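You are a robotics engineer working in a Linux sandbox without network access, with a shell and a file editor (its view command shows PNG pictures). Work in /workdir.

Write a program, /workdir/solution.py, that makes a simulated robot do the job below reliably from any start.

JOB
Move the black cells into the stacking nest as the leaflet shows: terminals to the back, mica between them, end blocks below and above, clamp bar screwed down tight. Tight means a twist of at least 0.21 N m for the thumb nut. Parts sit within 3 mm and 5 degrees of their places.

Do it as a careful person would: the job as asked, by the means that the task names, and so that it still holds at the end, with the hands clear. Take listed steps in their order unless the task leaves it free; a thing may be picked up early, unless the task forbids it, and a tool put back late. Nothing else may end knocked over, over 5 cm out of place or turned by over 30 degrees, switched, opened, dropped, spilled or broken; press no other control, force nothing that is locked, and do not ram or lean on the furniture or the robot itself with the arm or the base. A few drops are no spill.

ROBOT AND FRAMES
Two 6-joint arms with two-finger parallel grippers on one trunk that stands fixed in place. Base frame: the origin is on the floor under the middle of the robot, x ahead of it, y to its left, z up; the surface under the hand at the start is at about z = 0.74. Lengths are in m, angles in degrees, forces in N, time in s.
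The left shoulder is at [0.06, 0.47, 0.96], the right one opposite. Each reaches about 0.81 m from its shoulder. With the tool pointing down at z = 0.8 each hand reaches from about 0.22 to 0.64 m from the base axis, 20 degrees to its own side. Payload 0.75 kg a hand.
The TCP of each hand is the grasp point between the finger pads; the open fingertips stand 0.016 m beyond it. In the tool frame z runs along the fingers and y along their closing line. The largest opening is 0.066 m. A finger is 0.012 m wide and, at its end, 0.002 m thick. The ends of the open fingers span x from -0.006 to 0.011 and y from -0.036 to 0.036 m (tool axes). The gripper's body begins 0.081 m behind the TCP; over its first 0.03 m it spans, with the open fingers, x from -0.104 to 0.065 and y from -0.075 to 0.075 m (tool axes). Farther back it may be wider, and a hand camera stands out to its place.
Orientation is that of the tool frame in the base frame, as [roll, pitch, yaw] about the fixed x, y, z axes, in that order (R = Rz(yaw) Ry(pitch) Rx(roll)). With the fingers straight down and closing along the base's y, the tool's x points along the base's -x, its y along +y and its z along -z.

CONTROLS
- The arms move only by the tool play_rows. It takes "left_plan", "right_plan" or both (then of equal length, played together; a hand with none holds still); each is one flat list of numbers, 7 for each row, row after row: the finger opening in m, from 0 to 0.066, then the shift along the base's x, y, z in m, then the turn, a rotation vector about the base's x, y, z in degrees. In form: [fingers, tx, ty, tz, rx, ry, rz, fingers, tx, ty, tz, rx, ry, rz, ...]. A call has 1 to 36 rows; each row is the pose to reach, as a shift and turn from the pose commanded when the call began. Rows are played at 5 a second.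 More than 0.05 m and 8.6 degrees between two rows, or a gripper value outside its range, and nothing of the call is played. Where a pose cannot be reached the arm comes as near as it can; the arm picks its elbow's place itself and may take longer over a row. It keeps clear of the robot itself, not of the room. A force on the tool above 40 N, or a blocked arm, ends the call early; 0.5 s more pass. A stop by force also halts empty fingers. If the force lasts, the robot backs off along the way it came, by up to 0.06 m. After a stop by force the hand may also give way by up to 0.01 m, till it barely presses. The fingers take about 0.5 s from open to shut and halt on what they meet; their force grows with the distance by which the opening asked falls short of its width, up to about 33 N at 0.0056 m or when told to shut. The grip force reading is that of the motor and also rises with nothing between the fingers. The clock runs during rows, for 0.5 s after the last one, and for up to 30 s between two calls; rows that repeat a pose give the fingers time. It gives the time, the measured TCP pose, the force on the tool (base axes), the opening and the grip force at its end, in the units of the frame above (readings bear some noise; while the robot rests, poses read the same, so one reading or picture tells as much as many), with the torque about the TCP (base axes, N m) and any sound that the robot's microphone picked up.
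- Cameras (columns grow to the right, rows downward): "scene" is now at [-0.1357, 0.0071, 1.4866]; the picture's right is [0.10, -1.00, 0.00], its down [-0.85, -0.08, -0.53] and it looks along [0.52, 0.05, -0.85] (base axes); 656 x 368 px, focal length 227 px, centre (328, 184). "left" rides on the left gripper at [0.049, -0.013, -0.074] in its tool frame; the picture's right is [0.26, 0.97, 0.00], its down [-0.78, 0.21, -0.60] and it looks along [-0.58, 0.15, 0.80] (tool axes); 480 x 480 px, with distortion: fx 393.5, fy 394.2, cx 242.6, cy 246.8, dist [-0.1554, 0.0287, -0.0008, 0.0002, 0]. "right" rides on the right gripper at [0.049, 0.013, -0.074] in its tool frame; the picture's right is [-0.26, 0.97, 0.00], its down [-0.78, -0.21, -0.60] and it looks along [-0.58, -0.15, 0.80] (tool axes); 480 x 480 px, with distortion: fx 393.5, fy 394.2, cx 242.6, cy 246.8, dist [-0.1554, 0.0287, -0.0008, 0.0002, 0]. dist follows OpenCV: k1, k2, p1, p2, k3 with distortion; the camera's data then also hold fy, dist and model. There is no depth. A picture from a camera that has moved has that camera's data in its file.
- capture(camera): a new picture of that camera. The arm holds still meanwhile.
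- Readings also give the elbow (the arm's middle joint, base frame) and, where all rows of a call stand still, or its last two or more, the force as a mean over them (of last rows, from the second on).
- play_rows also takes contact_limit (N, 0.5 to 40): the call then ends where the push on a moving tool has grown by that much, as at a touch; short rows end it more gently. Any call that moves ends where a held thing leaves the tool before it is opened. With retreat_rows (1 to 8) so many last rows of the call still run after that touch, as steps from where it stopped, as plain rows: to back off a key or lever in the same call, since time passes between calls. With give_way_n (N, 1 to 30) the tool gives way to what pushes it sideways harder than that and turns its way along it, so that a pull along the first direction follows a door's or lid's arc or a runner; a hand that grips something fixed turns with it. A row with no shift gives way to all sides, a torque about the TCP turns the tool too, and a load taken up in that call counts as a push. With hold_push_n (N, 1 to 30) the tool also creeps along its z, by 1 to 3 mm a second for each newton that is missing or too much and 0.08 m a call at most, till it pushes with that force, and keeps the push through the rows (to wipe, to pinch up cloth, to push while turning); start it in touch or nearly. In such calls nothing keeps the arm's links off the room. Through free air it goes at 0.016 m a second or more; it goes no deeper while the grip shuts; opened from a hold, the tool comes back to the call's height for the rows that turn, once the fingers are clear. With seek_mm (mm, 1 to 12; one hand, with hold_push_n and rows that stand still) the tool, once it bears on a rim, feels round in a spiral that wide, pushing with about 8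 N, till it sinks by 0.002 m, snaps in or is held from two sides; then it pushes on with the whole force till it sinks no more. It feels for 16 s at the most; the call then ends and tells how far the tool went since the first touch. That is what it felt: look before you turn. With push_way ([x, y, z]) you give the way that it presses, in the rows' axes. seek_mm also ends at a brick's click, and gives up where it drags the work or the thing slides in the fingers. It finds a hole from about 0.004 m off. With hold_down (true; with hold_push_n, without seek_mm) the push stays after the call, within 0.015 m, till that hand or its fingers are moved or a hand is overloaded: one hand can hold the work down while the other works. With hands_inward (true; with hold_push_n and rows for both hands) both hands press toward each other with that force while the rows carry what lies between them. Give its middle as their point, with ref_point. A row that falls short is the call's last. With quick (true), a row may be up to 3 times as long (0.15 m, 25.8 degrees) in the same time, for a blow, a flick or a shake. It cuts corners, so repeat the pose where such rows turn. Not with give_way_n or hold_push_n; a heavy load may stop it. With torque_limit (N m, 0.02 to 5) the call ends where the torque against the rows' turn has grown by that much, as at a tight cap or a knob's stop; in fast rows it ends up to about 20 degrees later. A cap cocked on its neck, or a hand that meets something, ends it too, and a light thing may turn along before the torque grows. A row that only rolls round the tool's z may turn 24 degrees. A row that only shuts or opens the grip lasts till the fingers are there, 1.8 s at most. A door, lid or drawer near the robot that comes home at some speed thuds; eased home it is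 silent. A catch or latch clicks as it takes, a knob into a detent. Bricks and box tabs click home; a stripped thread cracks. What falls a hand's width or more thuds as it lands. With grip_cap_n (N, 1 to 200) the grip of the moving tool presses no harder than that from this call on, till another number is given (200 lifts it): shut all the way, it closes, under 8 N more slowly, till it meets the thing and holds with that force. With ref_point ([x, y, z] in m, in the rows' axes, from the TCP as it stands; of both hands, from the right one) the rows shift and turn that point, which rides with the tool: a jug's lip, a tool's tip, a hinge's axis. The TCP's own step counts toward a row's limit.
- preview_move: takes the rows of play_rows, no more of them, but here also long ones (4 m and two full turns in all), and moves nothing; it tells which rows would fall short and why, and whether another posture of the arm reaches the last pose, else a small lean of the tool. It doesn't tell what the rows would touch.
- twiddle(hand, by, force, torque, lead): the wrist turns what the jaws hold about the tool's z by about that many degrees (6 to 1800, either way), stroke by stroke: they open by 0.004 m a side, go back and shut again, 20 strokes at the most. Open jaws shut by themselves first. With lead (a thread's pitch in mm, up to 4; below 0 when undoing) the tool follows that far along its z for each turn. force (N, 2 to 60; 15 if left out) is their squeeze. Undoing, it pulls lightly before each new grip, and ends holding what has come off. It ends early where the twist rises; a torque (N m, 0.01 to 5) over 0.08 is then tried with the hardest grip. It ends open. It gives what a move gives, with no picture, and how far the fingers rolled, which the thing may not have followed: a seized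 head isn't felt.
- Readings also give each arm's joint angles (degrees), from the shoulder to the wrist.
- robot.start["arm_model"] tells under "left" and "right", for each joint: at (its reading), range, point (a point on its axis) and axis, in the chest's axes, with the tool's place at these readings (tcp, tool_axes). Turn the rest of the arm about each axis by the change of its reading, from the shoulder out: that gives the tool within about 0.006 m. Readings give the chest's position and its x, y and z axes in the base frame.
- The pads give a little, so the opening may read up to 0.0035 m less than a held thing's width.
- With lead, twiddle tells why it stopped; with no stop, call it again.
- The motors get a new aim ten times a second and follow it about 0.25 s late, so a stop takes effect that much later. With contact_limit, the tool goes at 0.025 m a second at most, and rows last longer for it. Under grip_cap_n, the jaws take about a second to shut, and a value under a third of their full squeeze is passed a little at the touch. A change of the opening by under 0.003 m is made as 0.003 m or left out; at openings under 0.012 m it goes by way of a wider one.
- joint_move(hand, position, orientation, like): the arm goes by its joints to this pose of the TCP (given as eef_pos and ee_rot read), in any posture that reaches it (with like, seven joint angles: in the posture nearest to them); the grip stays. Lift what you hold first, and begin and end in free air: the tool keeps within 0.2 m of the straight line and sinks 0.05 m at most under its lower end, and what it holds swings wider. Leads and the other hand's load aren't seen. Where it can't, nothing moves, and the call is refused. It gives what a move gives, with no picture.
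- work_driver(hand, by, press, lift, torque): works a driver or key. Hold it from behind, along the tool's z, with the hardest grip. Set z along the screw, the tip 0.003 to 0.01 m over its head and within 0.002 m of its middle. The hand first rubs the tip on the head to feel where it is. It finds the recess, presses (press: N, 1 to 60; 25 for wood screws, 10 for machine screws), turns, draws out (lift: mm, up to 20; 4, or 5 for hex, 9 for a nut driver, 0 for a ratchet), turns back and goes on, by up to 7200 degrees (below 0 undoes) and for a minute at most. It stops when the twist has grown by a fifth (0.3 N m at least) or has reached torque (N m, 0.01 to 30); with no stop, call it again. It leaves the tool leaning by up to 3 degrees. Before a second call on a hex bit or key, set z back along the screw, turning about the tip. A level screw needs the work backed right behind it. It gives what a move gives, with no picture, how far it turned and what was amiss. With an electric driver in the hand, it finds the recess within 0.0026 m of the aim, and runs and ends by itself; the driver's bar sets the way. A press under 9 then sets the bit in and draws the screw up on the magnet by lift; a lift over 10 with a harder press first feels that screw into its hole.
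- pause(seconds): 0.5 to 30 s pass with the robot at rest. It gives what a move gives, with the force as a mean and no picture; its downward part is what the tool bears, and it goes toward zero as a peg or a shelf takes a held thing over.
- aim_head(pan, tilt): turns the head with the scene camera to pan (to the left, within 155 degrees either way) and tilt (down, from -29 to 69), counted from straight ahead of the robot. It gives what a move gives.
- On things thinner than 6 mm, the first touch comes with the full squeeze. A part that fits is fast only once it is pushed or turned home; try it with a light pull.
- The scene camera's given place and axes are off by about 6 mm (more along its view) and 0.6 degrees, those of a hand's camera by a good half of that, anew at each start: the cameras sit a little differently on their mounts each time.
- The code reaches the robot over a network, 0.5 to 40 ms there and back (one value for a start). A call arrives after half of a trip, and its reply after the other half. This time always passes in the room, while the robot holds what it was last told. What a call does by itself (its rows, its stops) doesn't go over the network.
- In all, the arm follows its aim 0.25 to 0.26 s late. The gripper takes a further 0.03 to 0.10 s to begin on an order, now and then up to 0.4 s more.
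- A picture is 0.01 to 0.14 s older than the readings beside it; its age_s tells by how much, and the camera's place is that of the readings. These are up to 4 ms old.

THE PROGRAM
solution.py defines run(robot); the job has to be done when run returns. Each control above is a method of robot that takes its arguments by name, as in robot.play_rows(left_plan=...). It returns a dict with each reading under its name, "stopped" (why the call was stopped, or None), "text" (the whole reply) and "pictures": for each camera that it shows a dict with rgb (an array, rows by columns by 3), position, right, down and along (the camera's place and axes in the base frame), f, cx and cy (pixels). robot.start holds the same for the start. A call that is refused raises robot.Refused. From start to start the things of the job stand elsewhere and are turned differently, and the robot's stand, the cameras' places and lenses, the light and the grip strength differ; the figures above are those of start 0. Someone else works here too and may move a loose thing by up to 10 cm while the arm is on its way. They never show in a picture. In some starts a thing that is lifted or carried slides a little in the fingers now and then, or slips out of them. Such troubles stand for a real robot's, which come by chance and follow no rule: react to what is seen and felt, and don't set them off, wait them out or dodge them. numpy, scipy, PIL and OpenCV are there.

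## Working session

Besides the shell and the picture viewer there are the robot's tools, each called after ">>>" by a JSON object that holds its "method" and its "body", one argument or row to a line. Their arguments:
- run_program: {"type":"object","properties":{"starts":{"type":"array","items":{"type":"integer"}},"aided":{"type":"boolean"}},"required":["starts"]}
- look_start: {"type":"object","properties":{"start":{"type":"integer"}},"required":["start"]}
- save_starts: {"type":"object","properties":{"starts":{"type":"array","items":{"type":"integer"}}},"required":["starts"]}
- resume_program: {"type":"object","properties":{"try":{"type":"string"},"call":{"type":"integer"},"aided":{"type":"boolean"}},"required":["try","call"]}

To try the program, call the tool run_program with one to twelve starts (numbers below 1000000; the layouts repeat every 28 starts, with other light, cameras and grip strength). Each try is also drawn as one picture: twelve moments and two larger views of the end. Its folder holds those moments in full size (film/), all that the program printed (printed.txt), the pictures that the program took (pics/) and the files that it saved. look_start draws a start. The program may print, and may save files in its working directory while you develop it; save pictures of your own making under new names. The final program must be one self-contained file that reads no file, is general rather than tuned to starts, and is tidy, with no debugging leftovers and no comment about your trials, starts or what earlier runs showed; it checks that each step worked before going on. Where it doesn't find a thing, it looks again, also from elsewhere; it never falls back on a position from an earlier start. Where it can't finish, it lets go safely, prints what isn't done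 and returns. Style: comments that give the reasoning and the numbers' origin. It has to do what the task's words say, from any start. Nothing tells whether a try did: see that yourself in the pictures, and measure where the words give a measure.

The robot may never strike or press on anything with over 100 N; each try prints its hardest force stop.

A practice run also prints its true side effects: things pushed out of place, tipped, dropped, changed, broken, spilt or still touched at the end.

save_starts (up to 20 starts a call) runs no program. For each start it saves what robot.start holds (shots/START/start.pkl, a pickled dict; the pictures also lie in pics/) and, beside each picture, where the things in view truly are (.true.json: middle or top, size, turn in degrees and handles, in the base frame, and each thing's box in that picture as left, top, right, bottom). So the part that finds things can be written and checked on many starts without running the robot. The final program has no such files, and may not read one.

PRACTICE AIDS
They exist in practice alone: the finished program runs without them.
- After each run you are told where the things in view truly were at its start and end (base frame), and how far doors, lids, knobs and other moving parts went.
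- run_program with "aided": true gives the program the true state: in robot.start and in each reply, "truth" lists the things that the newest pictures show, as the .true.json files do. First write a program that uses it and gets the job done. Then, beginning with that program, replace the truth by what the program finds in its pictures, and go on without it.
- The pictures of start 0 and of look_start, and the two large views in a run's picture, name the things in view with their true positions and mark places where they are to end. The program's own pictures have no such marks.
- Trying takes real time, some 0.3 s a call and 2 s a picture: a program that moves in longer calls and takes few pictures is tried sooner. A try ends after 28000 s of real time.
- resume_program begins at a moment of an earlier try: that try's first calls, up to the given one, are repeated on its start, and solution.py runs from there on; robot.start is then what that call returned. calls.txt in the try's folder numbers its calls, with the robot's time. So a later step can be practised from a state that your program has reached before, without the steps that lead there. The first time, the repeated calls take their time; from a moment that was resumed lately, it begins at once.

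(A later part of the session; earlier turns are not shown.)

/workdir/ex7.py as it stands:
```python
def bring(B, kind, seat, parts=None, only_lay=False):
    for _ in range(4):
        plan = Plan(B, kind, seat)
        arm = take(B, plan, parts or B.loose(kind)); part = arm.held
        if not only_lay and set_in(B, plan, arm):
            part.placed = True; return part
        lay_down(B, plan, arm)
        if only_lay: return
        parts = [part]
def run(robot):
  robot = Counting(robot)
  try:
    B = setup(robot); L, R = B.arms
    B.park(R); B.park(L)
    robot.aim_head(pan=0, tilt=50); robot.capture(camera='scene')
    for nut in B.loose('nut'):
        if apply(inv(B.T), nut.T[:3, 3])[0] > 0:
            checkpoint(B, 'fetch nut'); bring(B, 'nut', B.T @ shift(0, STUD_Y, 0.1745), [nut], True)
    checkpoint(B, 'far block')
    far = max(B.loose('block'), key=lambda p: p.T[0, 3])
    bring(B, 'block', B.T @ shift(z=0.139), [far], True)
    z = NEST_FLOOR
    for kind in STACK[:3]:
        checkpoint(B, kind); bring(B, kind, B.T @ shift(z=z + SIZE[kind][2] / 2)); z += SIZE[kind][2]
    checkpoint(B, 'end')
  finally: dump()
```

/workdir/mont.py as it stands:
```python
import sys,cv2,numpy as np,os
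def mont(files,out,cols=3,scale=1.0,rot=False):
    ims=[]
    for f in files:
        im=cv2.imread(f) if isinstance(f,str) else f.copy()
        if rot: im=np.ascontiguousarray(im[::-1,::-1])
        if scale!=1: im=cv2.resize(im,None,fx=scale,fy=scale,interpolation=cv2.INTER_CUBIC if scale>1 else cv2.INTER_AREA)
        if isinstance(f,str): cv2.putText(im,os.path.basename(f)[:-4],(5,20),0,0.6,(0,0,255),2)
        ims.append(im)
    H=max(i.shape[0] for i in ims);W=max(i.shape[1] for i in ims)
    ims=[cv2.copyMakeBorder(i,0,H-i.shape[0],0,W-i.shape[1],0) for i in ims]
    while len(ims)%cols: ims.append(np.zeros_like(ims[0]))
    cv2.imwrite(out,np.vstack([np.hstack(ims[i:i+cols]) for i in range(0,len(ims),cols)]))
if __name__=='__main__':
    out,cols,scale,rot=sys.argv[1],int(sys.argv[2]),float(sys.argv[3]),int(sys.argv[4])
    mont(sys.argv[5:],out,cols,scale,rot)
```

```bash
cd /workdir; ls; wc -l src/*.py debug.py dev.py ex7.py; cat src/a_head.py src/b_vision.py
```

```text
__pycache__
an3.py
an4.py
build.sh
debug.py
dev.py
ex2.py
ex3.py
ex4.py
ex5.py
ex6.py
ex7.py
ex_base.py
exlib.py
fingfit.py
geo.py
geofit.py
geofit2.py
geofit3.py
gripfit.py
kin.py
lf.py
mont.py
pics
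pl1.py
pl2.py
pl3.py
runs
shots
solution.py
src
start0
sv1.py
sv2.py
t1.py
t2.py
tmp
zz.py
   69 src/a_head.py
  320 src/b_vision.py
   60 src/c_shapes.py
  139 src/d_reach.py
  140 src/e_arm.py
  166 src/f_bench.py
  151 src/g_find.py
  175 src/g_plan.py
  161 src/h_handle.py
   71 debug.py
   30 dev.py
   26 ex7.py
 1508 total
"""Stack six cells with mica and end blocks in the stacking nest and clamp them."""
import itertools

import cv2
import numpy as np
from scipy.linalg import block_diag
from scipy.optimize import linprog
from scipy.spatial import ConvexHull
from scipy.spatial.transform import Rotation

# ---------------------------------------------------------------------------
# Poses are 4 x 4 matrices. Lengths are in m, angles in degrees.
# ---------------------------------------------------------------------------
MM = 0.001


def pose(p=(0, 0, 0), R=None):
    T = np.eye(4)
    T[:3, 3] = p
    if R is not None:
        T[:3, :3] = R
    return T


def shift(x=0.0, y=0.0, z=0.0):
    return pose((x, y, z))


def turn(axis, degrees):
    c, s = np.cos(np.radians(degrees)), np.sin(np.radians(degrees))
    i, j = {"x": (1, 2), "y": (2, 0), "z": (0, 1)}[axis]
    T = np.eye(4)
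    T[i, i], T[i, j], T[j, i], T[j, j] = c, -s, s, c
    return T


def inv(T):
    return pose(-T[:3, :3].T @ T[:3, 3], T[:3, :3].T)


def apply(T, points):
    return np.asarray(points, float) @ T[:3, :3].T + T[:3, 3]


def nudged(T, step):
    """T shifted by step[:3] and turned about its own origin by step[3:] (rad, outer axes)."""
    return pose(T[:3, 3] + step[:3], cv2.Rodrigues(np.array(step[3:], float))[0] @ T[:3, :3])


def between(A, B):
    """The step for which nudged(A, step) is B."""
    return np.r_[B[:3, 3] - A[:3, 3], Rotation.from_matrix(B[:3, :3] @ A[:3, :3].T).as_rotvec()]


def heading(T):
    return np.degrees(np.arctan2(T[1, 0], T[0, 0]))


def wrap(degrees, period=360.0):
    return (degrees + period / 2) % period - period / 2


def spread(mm, degrees):
    """Standard deviations of a pose, as a step."""
    return np.r_[np.broadcast_to(mm, 3) * MM, np.radians(np.broadcast_to(degrees, 3))]


def raised(T, height):
    return shift(z=height) @ T


# ---------------------------------------------------------------------------
# Seeing: the known shapes are drawn into a picture and moved until their
# outlines lie on the picture's edges.
# ---------------------------------------------------------------------------
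# Colour of each stuff as (log brightness, red against green, green against
# blue), see Picture.colour, and how much its brightness varies with the gloss.
STUFFS = {
    "unknown": ((5.0, 0.0, 0.0), 9.0),
    "green": ((4.94, -0.90, 0.18), 0.20),
    "orange": ((5.04, 0.95, 1.60), 0.30),
    "tan": ((5.25, 0.42, 0.36), 0.20),
    "black": ((3.95, 0.00, 0.00), 0.35),
    "finger": ((3.85, 0.00, 0.05), 0.20),
    "grey": ((4.80, 0.00, -0.06), 0.15),
    "metal": ((5.25, 0.00, -0.05), 0.30),
    "white": ((5.45, 0.00, 0.00), 0.15),
    "red": ((4.85, 2.90, 0.00), 0.25),
}
STUFF = {name: i for i, name in enumerate(STUFFS)}
COLOUR = np.array([c for c, _ in STUFFS.values()])
COLOUR_SD = np.array([(sd, 0.15 + sd * (sd > 1), 0.15 + sd * (sd > 1)) for _, sd in STUFFS.values()])


class Solid:
    """The convex hull of some points, of one stuff."""

    def __init__(self, points, stuff, outline=True):
        self.points = np.array(points, float)
        self.stuff = STUFF[stuff]
        self.outline = outline          # False: it only hides what is behind it
        hull = ConvexHull(self.points)
        _, first, face = np.unique(np.round(hull.equations, 5) + 0.0, axis=0, return_index=True,
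                                   return_inverse=True)
        self.planes = hull.equations[first]
        edges = [(*np.delete(corners, k), face[i], face[j])
                 for i, corners in enumerate(hull.simplices)
                 for k, j in enumerate(hull.neighbors[i]) if i < j and face[i] != face[j]]
        self.edges = np.array(edges)


def box(x, y, z, stuff, outline=True):
    """A box from ranges in mm."""
    return Solid(np.array(list(itertools.product(x, y, z))) * MM, stuff, outline)


def cylinder(x, y, radius, z, stuff, outline=True, sides=24):
    """An upright cylinder, in mm."""
    a = np.arange(sides) * 2 * np.pi / sides
    return Solid([(MM * (x + radius * np.cos(t)), MM * (y + radius * np.sin(t)), MM * h) for t in a for h in z],
                 stuff, outline)


class Thing:
    """Solids at a pose. With a spread the pose is fitted, else it is taken as known.

    The pose of a thing that rides with the camera is in the tool's frame."""

    def __init__(self, solids, T, sd=None, rides=False):
        self.solids, self.T, self.sd, self.rides = solids, T, sd, rides
        self.expected = T
        self.seen = self.matched = 0    # outline points in view, and those found on an edge
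        self.sd_left = sd

    @property
    def share(self):
        """The share of its outline that was found; a few points alone count for little."""
        return self.matched / (self.seen + 5)


class Picture:
    """A camera's picture, freed of its distortion."""

    def __init__(self, data):
        rgb = np.ascontiguousarray(data["rgb"])
        self.f, self.centre = data["f"], np.array([data["cx"], data["cy"]], float)
        self.valid = np.ones(rgb.shape[:2], bool)
        if "dist" in data:
            rim = 24                    # px that the corners move out
            K = np.array([[self.f, 0, data["cx"]], [0, data["fy"], data["cy"]], [0, 0, 1]])
            self.centre += rim
            flat = np.array([[self.f, 0, self.centre[0]], [0, self.f, self.centre[1]], [0, 0, 1]])
            size = (rgb.shape[1] + 2 * rim, rgb.shape[0] + 2 * rim)
            mx, my = cv2.initUndistortRectifyMap(K, np.array(data["dist"], float), None, flat, size, cv2.CV_32FC1)
            self.valid = (mx > 1) & (my > 1) & (mx < rgb.shape[1] - 2) & (my < rgb.shape[0] - 2)
            rgb = cv2.remap(rgb, mx, my, cv2.INTER_CUBIC, borderMode=cv2.BORDER_REPLICATE)
        self.rgb = rgb.astype(np.float32)
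        self.size = np.array(rgb.shape[1::-1])
        R, G, B = cv2.split(cv2.GaussianBlur(self.rgb, (0, 0), 0.7))
        self.colour = cv2.merge([np.log((R + G + B) / 3 + 25), 6 * (R - G) / (R + G + 40), 3 * (G - B) / (G + B + 40)])
        u, _, vt = np.linalg.svd(np.array([data["right"], data["down"], data["along"]], float).T)
        self.T = pose(data["position"], u @ vt)
        # Reaches are given for a hand's camera; the head's shows the bench about four times as coarsely.
        self.scale = 1.0 if "dist" in data else 0.25

    def stuffs(self):
        """The likeliest stuff at each pixel. The bench's green tells the light's strength and cast."""
        green = (self.colour[..., 1] < -0.45) & (abs(self.colour[..., 2] - 0.2) < 0.4) & (self.colour[..., 0] > 4.3)
        light = np.median(self.colour[green], 0) - COLOUR[STUFF["green"]] if green.sum() > 500 else 0
        plain = np.array([STUFF[name] for name in ("green", "orange", "tan", "black", "grey", "metal", "red")])
        return plain[np.argmin([(((self.colour - light - COLOUR[s]) / COLOUR_SD[s]) ** 2).sum(-1) for s in plain], 0)]

    def pixel(self, X):
        return X[..., :2] / np.maximum(X[..., 2:], 1e-3) * self.f + self.centre

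    def ray(self, uv):
        uv = np.asarray(uv, float)
        return np.concatenate([(uv - self.centre) / self.f, np.ones(uv.shape[:-1] + (1,))], -1)

    def inside(self, uv):
        i = np.clip(np.round(uv), 0, self.size - 1).astype(int)
        return ((uv > 1) & (uv < self.size - 2)).all(-1) & self.valid[i[..., 1], i[..., 0]]


def pick(image, uv):
    """The image's values at rows of points."""
    return cv2.remap(image, np.asarray(uv, np.float32), None, cv2.INTER_LINEAR, borderMode=cv2.BORDER_REPLICATE)


class View:
    """Things before a camera.

    tool is the pose that carries the camera, doubt its covariance, mount the camera's pose on it."""

    NEAR = 0.02                         # nothing is drawn nearer to the camera than this

    def __init__(self, picture, things, tool, mount, doubt):
        self.picture, self.things, self.tool, self.mount, self.doubt = picture, things, tool, mount, doubt
        self.expected = tool

    def relative(self, thing):
        return inv(self.mount) @ (thing.T if thing.rides else inv(self.tool) @ thing.T)

    def cast(self, uv):
        """Depth, stuff and thing (-1 for none) that the rays through these pixels meet first."""
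        rays = self.picture.ray(uv)
        depth, stuff, owner = np.full(len(uv), 9.0), np.zeros(len(uv), int), np.full(len(uv), -1)
        for n, thing in enumerate(self.things):
            T = self.relative(thing)
            eye = inv(T)[:3, 3]
            for solid in thing.solids:
                X = apply(T, solid.points)
                if X[:, 2].max() < self.NEAR:
                    continue
                some = np.arange(len(uv))
                if X[:, 2].min() > 0.002:
                    corners = self.picture.pixel(X)
                    lo, hi = corners.min(0), corners.max(0)
                    some = np.flatnonzero((uv[:, 0] > lo[0]) & (uv[:, 0] < hi[0])
                                          & (uv[:, 1] > lo[1]) & (uv[:, 1] < hi[1]))
                    if not len(some):
                        continue
                rate = rays[some] @ (T[:3, :3] @ solid.planes[:, :3].T) + 1e-12
                t = -(solid.planes[:, :3] @ eye + solid.planes[:, 3]) / rate
                enter, leave = np.where(rate < 0, t, 0).max(1), np.where(rate > 0, t, 9).min(1)
                hit = (enter < leave) & (enter < depth[some])
                depth[some[hit]], stuff[some[hit]], owner[some[hit]] = enter[hit], solid.stuff, n
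        return depth, stuff, owner

    def outlines(self, step=5.0, only=None):
        """Points every step px along the visible borders between stuffs that differ clearly."""
        pic, ends, who = self.picture, [], []
        step, clear = max(step * pic.scale, 2), max(2.5 * pic.scale, 1.5)
        for n, thing in enumerate(self.things):
            if only not in (None, thing):
                continue
            T = self.relative(thing)
            eye = inv(T)[:3, 3]
            for k, solid in enumerate(thing.solids):
                if solid.outline:
                    facing = solid.planes[:, :3] @ eye + solid.planes[:, 3] > 0
                    e = np.flatnonzero(facing[solid.edges[:, 2]] | facing[solid.edges[:, 3]])
                    ends.append(apply(T, solid.points)[solid.edges[e, :2]])
                    who.append(np.c_[np.full(len(e), n), np.full(len(e), k), e])
        ends, who = np.concatenate(ends), np.concatenate(who)
        # Cut each edge to the part that is in view.
        lo, hi = np.zeros(len(ends)), np.ones(len(ends))
        left, right = pic.ray([[0, 0], pic.size])
        for normal, offset in (((0, 0, 1), self.NEAR), ((1, 0, -left[0]), 0), ((-1, 0, right[0]), 0),
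                               ((0, 1, -left[1]), 0), ((0, -1, right[1]), 0)):
            a, b = (ends @ np.array(normal, float) - offset).T
            t = a / (a - b + 1e-12)
            lo, hi = np.where(a < 0, np.maximum(lo, np.where(b < 0, 2, t)), lo), np.where(b < 0, np.minimum(hi, t), hi)
        keep = lo < hi
        ends, who, lo, hi = ends[keep], who[keep], lo[keep, None], hi[keep, None]
        A, B = (ends[:, 0] + t * (ends[:, 1] - ends[:, 0]) for t in (lo, hi))
        along = pic.pixel(B) - pic.pixel(A)
        length = np.linalg.norm(along, axis=1) + 1e-9
        count = (length / step + 0.6).astype(int)
        i = np.repeat(np.arange(len(A)), count)
        s = (np.arange(len(i)) - np.repeat(np.cumsum(count) - count, count) + 0.5) / count[i]
        t = (s / B[i, 2] / (s / B[i, 2] + (1 - s) / A[i, 2]))[:, None]
        X, who = A[i] + t * (B[i] - A[i]), who[i]
        uv, normal = pic.pixel(X), (along[:, ::-1] * (1, -1) / length[:, None])[i]
        # A border counts where this edge makes it and both stuffs reach on for some pixels.
        offsets = np.array([0.15, -0.15, clear, -clear])[:, None, None]
        depth, stuff, owner = (v.reshape(4, -1) for v in self.cast((uv + offsets * normal).reshape(-1, 2)))
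        nearest = depth[:2].min(0)
        mean, var = COLOUR[stuff[0]] - COLOUR[stuff[1]], COLOUR_SD[stuff[0]] ** 2 + COLOUR_SD[stuff[1]] ** 2
        contrast = (mean ** 2 / var).sum(1)
        mine = np.where(depth[0] < depth[1], owner[0], owner[1]) == who[:, 0]
        good = ((abs(nearest - X[:, 2]) < 1.2 * MM) & mine & (stuff[0] == stuff[2]) & (stuff[1] == stuff[3])
                & (contrast > 1.5) & pic.inside(uv + 3 * normal) & pic.inside(uv - 3 * normal))
        poses = np.array([inv(self.relative(thing)) for thing in self.things])[who[good, 0]]
        return {"local": np.einsum("nij,nj->ni", poses[:, :3, :3], X[good]) + poses[:, :3, 3],
                "thing": who[good, 0], "edge": who[good, 1:], "uv": uv[good], "normal": normal[good],
                "probe": (mean / var / np.maximum(contrast, 1e-9)[:, None])[good],
                "stuffs": stuff[:2, good].T}

    def find_edges(self, marks, reach):
        """For each outline point: where across it the expected change of colour is, and how sure that is."""
        pic = self.picture
        s = np.arange(-reach - 3, reach + 3.1)
        line = marks["uv"][:, None] + s[:, None] * marks["normal"][:, None]
        level = np.einsum("nsc,nc->ns", pick(pic.colour, line), marks["probe"])
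        jump = (level[:, 5:-1] - level[:, 1:-5] + 2 * (level[:, 4:-2] - level[:, 2:-4])) / 2.4
        peak = np.ones(jump.shape, bool)
        peak[:, 1:] &= jump[:, 1:] >= jump[:, :-1]
        peak[:, :-1] &= jump[:, :-1] >= jump[:, 1:]
        merit = np.minimum(jump, 0.9) * np.exp(-0.5 * (s[3:-3] / (0.9 * reach)) ** 2) * peak * pic.inside(line[:, 3:-3])
        best = merit.argmax(1)
        sure = np.clip((jump[np.arange(len(best)), best] - 0.08) / 0.35, 0, 1) * (merit.max(1) > 0)
        # To a fraction of a pixel: the share of either side's colour on a short line across the edge.
        across = s[3:-3][best][:, None] + np.linspace(-2.5, 2.5, 11)
        rgb = pick(pic.rgb, marks["uv"][:, None] + across[..., None] * marks["normal"][:, None])
        slope = np.einsum("nsc,nc->ns", np.diff(rgb, axis=1), rgb[:, -1] - rgb[:, 0])
        slope = np.maximum(slope - 0.3 * slope.max(1, keepdims=True), 0) + 1e-9
        found = (slope * (across[:, 1:] - 0.25)).sum(1) / slope.sum(1)
        return marks["uv"] + found[:, None] * marks["normal"], sure

    def residuals(self, marks, target, free):
        """Distances (px) of the outline points from their edges, and their slopes by all free poses."""
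        res, J = np.zeros(len(target)), np.zeros((len(target), 6 + 6 * len(free)))
        for n in np.unique(marks["thing"]):
            thing, m = self.things[n], marks["thing"] == n
            camera = self.mount if thing.rides else self.tool @ self.mount
            P = apply(thing.T, marks["local"][m])
            X, normal = apply(inv(camera), P), marks["normal"][m]
            res[m] = ((self.picture.pixel(X) - target[m]) * normal).sum(1)
            g = np.c_[normal, -(normal * X[:, :2]).sum(1) / X[:, 2]] * (self.picture.f / X[:, 2:]) @ camera[:3, :3].T
            if not thing.rides:
                J[m, :6] = -np.c_[g, np.cross(P - self.tool[:3, 3], g)]
            if n in free:
                k = 6 + 6 * free.index(n)
                J[m, k:k + 6] = np.c_[g, np.cross(P - thing.T[:3, 3], g)]
        return res, J

    def fit(self, only=None):
        """Move the tool and the free things, or only one thing, until the outlines lie on the edges."""
        free = [n for n, thing in enumerate(self.things) if thing.sd is not None and only in (None, thing)]
        H = prior = block_diag(np.linalg.inv(self.doubt), *(np.diag(self.things[n].sd ** -2.0) for n in free))
        first = 6 if only else 0
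        for reach in np.maximum(np.round(self.picture.scale * np.array([14, 9, 6, 4, 3])), 2):
            marks = self.outlines(only=only)
            if not len(marks["uv"]):
                break
            target, sure = self.find_edges(marks, reach)
            for scale in (0.6 * reach, 0.35 * reach, 0.25 * reach):
                res, J = self.residuals(marks, target, free)
                # Neighbouring points err together, so each counts as if it were good to 1.5 px only.
                weight = sure / (1 + (res / scale) ** 2) ** 2 / max(1.5, 0.4 * reach) ** 2
                off = np.concatenate([between(self.expected, self.tool)]
                                     + [between(self.things[n].expected, self.things[n].T) for n in free])
                H = J.T @ (weight[:, None] * J) + prior
                step = np.zeros(len(H))
                step[first:] = -np.linalg.solve(H[first:, first:], (J.T @ (weight * res) + prior @ off)[first:])
                self.tool = nudged(self.tool, step[:6])
                for k, n in enumerate(free):
                    self.things[n].T = nudged(self.things[n].T, step[6 + 6 * k:12 + 6 * k])
            on_edge = (abs(self.residuals(marks, target, free)[0]) < 1.5) & (sure > 0.15)
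            for n, thing in enumerate(self.things):
                if only in (None, thing):
                    thing.seen, thing.matched = (marks["thing"] == n).sum(), on_edge[marks["thing"] == n].sum()
        covariance = np.linalg.inv(H)
        self.doubt_left = covariance[:6, :6]
        for k, n in enumerate(free):
            self.things[n].sd_left = np.sqrt(np.diag(covariance))[6 + 6 * k:12 + 6 * k]
        return self

    def best_shift(self, marks, reach, rolls, width):
        """The roll (degrees) and shift (px) in the picture that lay the outline points best on their edges."""
        soft = cv2.GaussianBlur(self.picture.colour, (0, 0), 0.5 * width)
        line = np.arange(-int(reach / width), int(reach / width) + 0.1) * width
        shifts = np.stack(np.meshgrid(line, line), -1).reshape(-1, 2)
        middle = marks["uv"].mean(0)
        best = (-np.inf, 0.0, np.zeros(2), middle)
        for roll in rolls:
            uv = (marks["uv"] - middle) @ turn("z", roll)[:2, :2].T + middle
            uv = uv[:, None] + shifts
            side = width * marks["normal"][:, None]
            jump = np.einsum("nsc,nc->ns", pick(soft, uv + side) - pick(soft, uv - side), marks["probe"])
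            merit = np.clip(jump, -0.3, 0.7).mean(0) - 0.03 * (shifts ** 2).sum(1) / reach ** 2
            if merit.max() > best[0]:
                best = (merit.max(), roll, shifts[merit.argmax()], middle)
        return best

    def search(self, reach, rolls=(0,), thing=None, width=3.0):
        """A coarse search that brings the tool, or else one thing, near enough for fit."""
        marks = self.outlines(10.0 if thing is None else 5.0, thing)
        index = [n for n, other in enumerate(self.things) if (other is thing if thing else not other.rides)]
        chosen = np.flatnonzero(np.isin(marks["thing"], index))
        if len(chosen) < 8:
            return 0.0
        marks = {key: value[chosen[::1 + len(chosen) // 400]] for key, value in marks.items()}
        merit, roll, move, middle = self.best_shift(marks, reach * self.picture.scale, rolls, max(width * self.picture.scale, 1.2))
        target = (marks["uv"] - middle) @ turn("z", roll)[:2, :2].T + middle + move
        free, prior = (index, np.diag(thing.sd ** -2.0)) if thing else ([], np.linalg.inv(self.doubt))
        for _ in range(3):
            parts = [self.residuals({**marks, "normal": np.tile(axis, (len(target), 1))}, target, free)
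                     for axis in np.eye(2)]
            res, J = np.concatenate([p[0] for p in parts]), np.concatenate([p[1] for p in parts])[:, -6:]
            off = between(thing.expected, thing.T) if thing else between(self.expected, self.tool)
            weight = 1 / len(target)
            step = -np.linalg.solve(weight * J.T @ J + prior, weight * J.T @ res + prior @ off)
            if thing:
                thing.T = nudged(thing.T, step)
            else:
                self.tool = nudged(self.tool, step)
        return merit
```

```bash
cd /workdir; cat src/c_shapes.py src/d_reach.py src/e_arm.py
```

```text
# ---------------------------------------------------------------------------
# Shapes, in mm, as measured in close pictures. The bench frame has its origin
# on the bench under the nest's middle, x to the back and y to the left. A part
# has its origin in its middle, x across it (a cell's terminals at +x), y along.
# ---------------------------------------------------------------------------
BENCH_Z = 0.74
NEST_FLOOR = 22 * MM
GUIDE_TOP = 151 * MM
STUD_Y, STUD_TOP = 97 * MM, 171 * MM
RAILS = (-160, -260, -335, -435)
POCKETS = [(x, y) for y in (207, 380) for x in (-97, -7, 83)]
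SIZE = {kind: np.array(size) * MM for kind, size in {
    "block": (52, 148, 12), "cell": (52, 148, 14), "mica": (52, 148, 3), "bar": (24, 220, 12),
    "nut": (30, 30, 18)}.items()}
STACK = ["block"] + ["cell", "mica"] * 5 + ["cell", "block"]


def fixture_solids():
    """Nest, feed plate with its pockets, and rails."""
    solids = [box((-69, 69), (-121, 123), (0, 8.6), "grey"), box((-152, 129), (123, 462), (0, 8.6), "grey"),
              box((-55, 55), (-117, 117), (8.6, 22.2), "metal")]
    for sx, sy in itertools.product((-1, 1), repeat=2):
        # A corner guide: two liners that leave 54 x 150 mm and flare at the top, a post and its gusset.
        side = [(x, y, z) for y in (63.4, 79.5) for x, z in ((27, 22), (32.2, 22), (32.2, 150.7), (30, 150.7), (27, 144))]
        end = [(x, y, z) for x in (16.4, 26.5) for y, z in ((74.7, 22), (79.8, 22), (79.8, 150.7), (77.6, 150.7), (74.7, 144))]
        post = list(itertools.product((32.2, 38.3), (63.5, 79.2), (22, 147.2)))
        gusset = [(x, y, z) for y in (69, 74) for x, z in ((38.3, 22), (53.8, 22), (38.3, 85))]
        solids += [Solid(np.array(points) * (sx, sy, 1) * MM, stuff)
                   for points, stuff in ((side, "black"), (end, "black"), (post, "orange"), (gusset, "orange"))]
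    for y in (-96.9, 96.9):
        solids += [cylinder(0, y, 8.5, (22, 144.3), "metal"), cylinder(0, y, 3.7, (144.3, 171), "metal")]
    for (x, y), s in itertools.product(POCKETS, (-1, 1)):
        solids += [box((x - 21.8, x + 21.2), (y + s * 52.8, y + s * 79.5), (8.6, 16), "orange"),
                   box((x - 21.8, x + 21.2), (y + s * 75.9, y + s * 79.5), (16, 20), "orange")]
    return solids + [box((-169.5, 144.5), (y - 4.5, y + 4.5), (0, 10), "metal") for y in RAILS]


FIXTURE = fixture_solids()
BENCH = [box((-200, 180), (-480, 480), (-30, 0), "green", False)]
SOLIDS = {
    "cell": [box((-26, 26), (-74, 74), (-7, 7), "black"), box((-18.4, 8.3), (-35.3, 35.3), (6, 7.1), "white"),
             box((17, 27), (30, 54), (-7, 7.1), "red"), box((17, 27), (-54, -30), (-7, 7.1), "white"),
             box((-26.2, -25), (-72, 72), (-5.5, 5.5), "grey")],
    "mica": [box((-26, 26), (-74, 74), (-1.5, 1.5), "tan")],
    "block": [box((-26, 26), (-74, 74), (-6, 6), "metal")],
    "bar": [box((-12, 12), (-110, 110), (-6, 6), "orange")]
           + [cylinder(0, y, 4.6, (5, 6.05), "black", sides=12) for y in (-96.9, 96.9)],
    "nut": [cylinder(0, 0, 15, (-4.5, 9), "black"), cylinder(0, 0, 8.5, (-9, -4.5), "black")],
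}


def finger_solids(opening):
    """The fingers in the tool's frame. They taper to their ends; farther up they only hide the view."""
    end = [(x, y, 15.7) for x in (-1, 9) for y in (0, 1.5)]
    middle = [(-14.9, 3.6, -25), (-14.9, 19, -25), (17, 5, -25), (17, 19.6, -25)]
    root = [(x, y, -42) for x in (-21.5, 21.5) for y in (5, 26)] + [(x, y, -72) for x in (-19, 19) for y in (7, 26)]
    return [Solid((np.array(points) * MM + (0, opening / 2, 0)) * (1, s, 1), "finger", outline)
            for s in (-1, 1) for points, outline in ((end + middle, True), (middle + root, False))]


# ---------------------------------------------------------------------------
# Reach and room. An arm's six angles are: swing of the shoulder, slope of the
# upper arm from the vertical, bend of the elbow, and the wrist's roll, pitch and
# roll. Lengths and ranges are those of robot.start["arm_model"].
# ---------------------------------------------------------------------------
UPPER_ARM, FOREARM, HAND = 0.3059, 0.3, 0.1997
LOWEST = np.array([-150, -60, 11, -172, 15, -172])      # the controller straightens the elbow to 10 degrees only
HIGHEST = np.array([150, 81.2, 150, 172, 123, 172])
SPARE = np.array([5, 1, 4, 5, 5, 5])                    # what a plan leaves of each range for corrections


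def turns(axis, degrees):
    """Rotation matrices about one axis for an array of angles."""
    return Rotation.from_rotvec(np.radians(np.reshape(degrees, (-1, 1))) * np.eye(3)["xyz".index(axis)]).as_matrix()


def poses(p, R):
    T = np.tile(np.eye(4), (len(R), 1, 1))
    T[:, :3, :3], T[:, :3, 3] = R, p
    return T


def forward(shoulder, q):
    """For rows of angles: poses of the tool, of the link before its roll, and of the forearm at the wrist."""
    q = np.atleast_2d(q)
    swing = turns("z", q[:, 0])
    fore = swing @ turns("y", q[:, 1] + q[:, 2])
    wrist = shoulder + UPPER_ARM * (swing @ turns("y", q[:, 1]))[:, :, 2] + FOREARM * fore[:, :, 2]
    fore = fore @ turns("z", q[:, 3])
    link = fore @ turns("y", q[:, 4])
    tcp = wrist + HAND * link[:, :, 2]
    return poses(tcp, link @ turns("z", q[:, 5])), poses(tcp, link), poses(wrist, fore)


def backward(shoulder, T, straightest=0.0):
    """Rows of angles for tool poses, elbow up. Where the elbow would be straighter than asked, the tool falls short."""
    T = np.reshape(T, (-1, 4, 4))
    w = T[:, :3, 3] - HAND * T[:, :3, 2] - shoulder
    bend = np.arccos(np.clip(((w ** 2).sum(1) - UPPER_ARM ** 2 - FOREARM ** 2) / (2 * UPPER_ARM * FOREARM), -1, 1))
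    bend = np.maximum(bend, np.radians(straightest))
    slope = (np.arctan2(np.hypot(w[:, 0], w[:, 1]), w[:, 2])
             - np.arctan2(FOREARM * np.sin(bend), UPPER_ARM + FOREARM * np.cos(bend)))
    q = np.degrees([np.arctan2(w[:, 1], w[:, 0]), slope, bend])
    M = (turns("z", q[0]) @ turns("y", q[1] + q[2])).transpose(0, 2, 1) @ T[:, :3, :3]
    wrist = [np.arctan2(M[:, 1, 2], M[:, 0, 2]), np.arccos(np.clip(M[:, 2, 2], -1, 1)), np.arctan2(M[:, 2, 1], -M[:, 2, 0])]
    return np.vstack([q, np.degrees(wrist)]).T


class Boxes:
    """Boxes for the check of room: their poses and half sizes."""

    def __init__(self, T=(), half=()):
        self.T, self.half = np.reshape(T, (-1, 4, 4)), np.reshape(half, (-1, 3))

    @classmethod
    def of(cls, *ranges):
        """From ranges of x, y and z in mm."""
        ranges = np.array(ranges, float) * MM
        return cls([pose(r.mean(1)) for r in ranges], abs(ranges[:, :, 1] - ranges[:, :, 0]) / 2)

    def at(self, T):
        return Boxes(T @ self.T, self.half)

    def __add__(self, other):
        return Boxes(np.concatenate([self.T, other.T]), np.concatenate([self.half, other.half]))

    def top(self, points):
        """The height of the highest box over or under each point."""
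        top = np.full(points.shape[:-1], -1.0)
        for T, half in zip(self.T, self.half):
            local, up = (points - T[:3, 3]) @ T[:3, :3], T[2, :3] + 1e-9
            ends = (np.sign(up) * half - local) / up, (-np.sign(up) * half - local) / up
            leave, enter = ends[0].min(-1), ends[1].max(-1)
            top = np.where(enter < leave, np.maximum(top, points[..., 2] + leave), top)
        return top


def gaps(T, moving, fixed, far=0.03):
    """The least distance, up to far, between boxes carried to each pose T and fixed ones; below 0 they overlap."""
    A = (np.reshape(T, (-1, 1, 4, 4)) @ moving.T)
    least = np.full(len(A), far)
    if not len(fixed.T):
        return least
    span_a = (abs(A[..., :3, :3]) @ moving.half[:, :, None])[..., 0]
    span_b = (abs(fixed.T[:, :3, :3]) @ fixed.half[:, :, None])[..., 0]
    near = np.ones(A.shape[:2] + (len(fixed.T),), bool)
    for k in range(3):
        near &= abs(A[:, :, None, k, 3] - fixed.T[:, k, 3]) < span_a[:, :, None, k] + span_b[:, k] + far
    n, i, j = np.nonzero(near)
    # Two boxes are apart along one of 15 axes: their own, and those across an edge of each.
    back = A[n, i, :3, :3].transpose(0, 2, 1)
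    R, t = back @ fixed.T[j, :3, :3], back @ (fixed.T[j, :3, 3:] - A[n, i, :3, 3:])
    theirs = R.transpose(0, 2, 1)
    across = np.cross(np.eye(3)[:, None], theirs[:, None]).reshape(-1, 9, 3)
    axes = np.concatenate([np.broadcast_to(np.eye(3), R.shape), theirs, across], 1)
    apart = (abs(axes @ t) - abs(axes) @ moving.half[i, :, None] - abs(axes @ R) @ fixed.half[j, :, None])[..., 0]
    length = np.linalg.norm(axes, axis=2)
    np.minimum.at(least, n, np.where(length > 1e-3, apart / (length + 1e-9), -1).max(1, initial=-1))
    return least


def finger_boxes(opening):
    """The fingers in the tool's frame, without their last 6 mm: those are meant to come close to things."""
    half = opening / 2 / MM
    steps = (((-4, 11), (1, 6), (0, 10)), ((-9, 14), (2, 12), (-12, 0)), ((-16, 18), (3, 20), (-27, -12)),
             ((-25, 25), (5, 26), (-50, -27)), ((-19, 19), (5, 26), (-72, -50)))
    return Boxes.of(*((x, (s * (half + y[0]), s * (half + y[1])), z) for x, y, z in steps for s in (-1, 1)))


def body_boxes(side):
    """The rest of the hand in its tool frame, as the other hand's camera measured it."""
    body = Boxes.of(((-19, 19), (-75, 75), (-97, -72)), ((-37, 14), (-15, 15), (-135, -72)),
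                    ((19, 50), (-side * 20, -side * 6), (-90, -78)))
    housing = Boxes.of(((-24, 45), (-23, 23), (-13, 13))).at(shift(-85 * MM, 0, -113 * MM) @ turn("y", 25))
    camera = Boxes.of(((-8, 8), (-side * 26, -side * 3), (-8, 8))).at(shift(54 * MM, 0, -80 * MM) @ turn("y", -36))
    return body + housing + camera


def fixture_boxes():
    """The bench and what stands fixed on it."""
    ranges = [((-600, 600), (-900, 900), (-50, 0)), ((-69, 69), (-121, 123), (0, 9)),
              ((-152, 129), (123, 462), (0, 9)), ((-55, 55), (-117, 117), (0, 22))]
    for sx, sy in itertools.product((-1, 1), repeat=2):
        ranges += [((sx * 27, sx * 38.5), (sy * 63.4, sy * 80), (22, 151)), ((sx * 16.4, sx * 27), (sy * 74.7, sy * 80), (22, 151)),
                   ((sx * 38, sx * 52), (sy * 69, sy * 74), (22, 70))]
    for y in (-97, 97):
        ranges += [((-8, 8), (y - 8.5, y + 8.5), (22, 145)), ((-4, 4), (y - 4, y + 4), (145, 171))]
    ranges += [((-119, 105), (y + s * 53, y + s * 80), (0, 18)) for y in (207, 380) for s in (-1, 1)]
    ranges += [((-170, 145), (y - 4.5, y + 4.5), (0, 10)) for y in RAILS]
    return Boxes.of(*ranges)


FIXTURE_BOXES = fixture_boxes()
LINK_BOXES = Boxes.of(((-34, 13), (-15, 15), (-168, -132)), ((-34, 2), (-25, 25), (-168, -132)),
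                      ((-20, 13), (-25, 25), (-215, -168)))
FOREARM_BOXES = Boxes.of(((-19, 19), (-24, 24), (-300, 15)))
TIP = np.array([4, 0, 15.7]) * MM       # between the fingers' ends, in the tool's frame


# ---------------------------------------------------------------------------
# An arm: where it truly is, and how to bring it somewhere in spite of friction.
# ---------------------------------------------------------------------------
class Trouble(Exception):
    """A step didn't work out."""


class Arm:
    # The true angles (degrees) and the shoulder's place (m) differ from the readings by a part
    # that lasts through a start and one that changes with posture and load: their spreads.
    LASTING = np.r_[1.0, 1.5, 2.0, 3.0, 3.0, 4.0, np.full(3, 8 * MM)]
    CHANGING = np.r_[0.15, 0.3, 0.4, 0.7, 0.7, 0.7, np.full(3, 1 * MM)]
    STILL = np.array([0.04, 0.12, 0.2, 0.15, 0.2, 0.15])    # a joint this near to its goal is left alone

    def __init__(self, robot, name):
        self.robot, self.name = robot, name
        self.side = 1 if name == "left" else -1
        self.shoulder = np.array([0.06, 0.47 * self.side, 0.96])
        self.error = np.zeros(18)
        self.doubt = np.diag(np.r_[self.LASTING, self.CHANGING] ** 2)
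        # Friction and weight keep each joint off its aim: by lag[0] when it has
        # turned backward, by lag[1] when forward. Each free move corrects these.
        self.lag = np.array([[0.15, 2.0, 0.8, 0.2, 0.3, 0.3], [-0.15, 0.7, -0.1, -0.3, -0.2, -0.3]])
        self.note(robot.start)
        self.aim, self.aim_known = self.q.copy(), False
        self.q_looked = self.q
        self.asked = self.opening
        self.told_mount = inv(self.read) @ Picture(robot.start["pictures"][name]).T
        self.mount = self.told_mount
        self.held, self.parked = None, False

    def note(self, reply):
        self.reply = reply
        self.read = pose(reply[self.name + "_eef_pos"],
                         Rotation.from_euler("xyz", reply[self.name + "_ee_rot"], degrees=True).as_matrix())
        self.q = backward(self.shoulder, self.read)[0]
        self.opening = reply[self.name + "_opening"]

    def links(self, q, error=None):
        error = self.error[:9] + self.error[9:] if error is None else error
        return forward(self.shoulder + error[6:], q + error[:6])

    @property
    def tool(self):
        """The tool's true pose, as well as it is known."""
        return self.links(self.q)[0][0]

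    def angles(self, T, straightest=0.0):
        """The readings at which the tool truly is at these poses."""
        error = self.error[:9] + self.error[9:]
        return backward(self.shoulder + error[6:], T, straightest) - error[:6]

    def expect(self):
        """The covariance of the tool's true pose before a new picture, and its slopes by the errors."""
        kept = 0.985 * np.exp(-np.linalg.norm(self.q - self.q_looked) / 100)
        keep = np.r_[np.ones(9), np.full(9, kept)]
        self.error, self.q_looked = self.error * keep, self.q
        self.doubt = self.doubt * np.outer(keep, keep) + np.diag(np.r_[np.zeros(9), (1 - kept ** 2) * self.CHANGING ** 2])
        error, here = self.error[:9] + self.error[9:], self.tool
        slopes = np.array([between(here, self.links(self.q, error + 1e-3 * d)[0][0]) / 1e-3 for d in np.eye(9)]).T
        slopes = np.c_[slopes, slopes]
        return slopes @ self.doubt @ slopes.T, slopes

    def learn(self, view, slopes):
        """Correct the errors by the tool's pose as a picture gave it (a Kalman step)."""
        gain = self.doubt @ slopes.T @ np.linalg.inv(view.doubt)
        for _ in range(2):
            self.error = self.error + gain @ between(self.tool, view.tool)
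        self.doubt = self.doubt - gain @ (view.doubt - view.doubt_left) @ gain.T

    def play(self, aims, openings, **options):
        """Play rows of aimed angles. Returns why the robot stopped, or None."""
        for first in range(0, len(aims), 36):
            start = forward(self.shoulder, self.aim)[0][0]
            rows = [np.r_[opening, between(start, T) / spread(1000, 1)] for T, opening
                    in zip(forward(self.shoulder, aims[first:first + 36])[0], openings[first:first + 36])]
            self.note(self.robot.play_rows(**{self.name + "_plan": np.ravel(rows).tolist()}, **options))
            self.aim, self.asked, self.parked = aims[first:first + 36][-1], openings[first:first + 36][-1], False
            if self.reply["stopped"]:
                return self.reply["stopped"]
        return None

    def follow(self, path, opening=None, pace=1.0, free=True, **options):
        """Go through these rows of angles, easing in and out. free: nothing is expected to hold the tool back."""
        path = np.vstack([self.q, np.clip(path, LOWEST, HIGHEST)])
        tools = forward(self.shoulder, path)[0]
        steps = np.array([between(a, b) for a, b in zip(tools, tools[1:])])
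        # 25 mm and 6 degrees a row leave room, under the robot's limits, for the jumps that overcome friction.
        cost = np.maximum(np.linalg.norm(steps[:, :3], axis=1) / (25 * MM), np.degrees(np.linalg.norm(steps[:, 3:], axis=1)) / 6)
        done = np.r_[0, np.cumsum(cost / pace + 1e-6)]
        count = int(np.ceil(done[-1] + min(2, done[-1])))
        speed = np.minimum(np.minimum(np.arange(count) + 1, count - np.arange(count)), 3)
        goals = np.array([np.interp(np.cumsum(speed) / speed.sum() * done[-1], done, joint) for joint in path.T]).T
        aims, aim, at, way = [], self.aim, self.q, np.full(6, -1)
        for goal in goals:
            moves = (abs(goal - at) > self.STILL) | ((way >= 0) & ((goal > at) == way))
            way = np.where(moves, goal > at, way)
            aim, at = np.where(moves, goal - self.lag[way, np.arange(6)], aim), np.where(moves, goal, at)
            aims.append(aim)
        aims = np.maximum(aims + aims[-1:], LOWEST - 1)
        stopped = self.play(aims, [self.asked if opening is None else opening] * len(aims), **options)
        moved = np.flatnonzero(way >= 0)
        if stopped:
            self.aim, self.aim_known = self.q - np.where(way >= 0, self.lag[way, np.arange(6)], self.lag.mean(0)), False
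        elif free:
            self.lag[way[moved], moved] += 0.7 * np.clip((self.q - self.aim)[moved] - self.lag[way[moved], moved], -1, 1)
        LOG.append(dict(arm=self.name, goal=goals[-1], aim=self.aim, q=self.q, way=way, start=path[0], free=free, stopped=stopped, t=self.reply['t'], held=self.held and self.held.kind, force=self.reply[self.name+'_contact_force']))  # DEV
        return stopped

    def line(self, goal, start=None, straightest=0.0):
        """Rows of angles along the straight way to a true pose."""
        start = self.tool if start is None else start
        step = between(start, goal)
        count = int(np.abs(step / spread(8, 3)).max()) + 1
        return self.angles([nudged(start, step * (i + 1) / count) for i in range(count)], straightest)

    def move(self, goal, **options):
        return self.follow(self.line(goal), **options)

    def settle(self, goal, within, tries=4, **options):
        """Move until the tool is within these bounds of a true pose. Returns whether it is."""
        for _ in range(tries):
            if (abs(between(self.tool, goal)) < within).all():
                return True
            if self.move(goal, **options):
                return False
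        return (abs(between(self.tool, goal)) < within).all()

    def fingers(self, opening, rows=2, **options):
        return self.play(np.array([self.aim] * rows), [opening] * rows, **options)

    def fix_aim(self):
        """After a stop the robot doesn't tell its aim; a move by joints to the spot sets it anew."""
        if not self.aim_known:
            T = forward(self.shoulder, self.aim)[0][0]
            self.note(self.robot.joint_move(hand=self.name, position=T[:3, 3].tolist(), like=self.reply[self.name + "_joint angles"],
                                            orientation=Rotation.from_matrix(T[:3, :3]).as_euler("xyz", degrees=True).tolist()))
            self.aim_known = True
```

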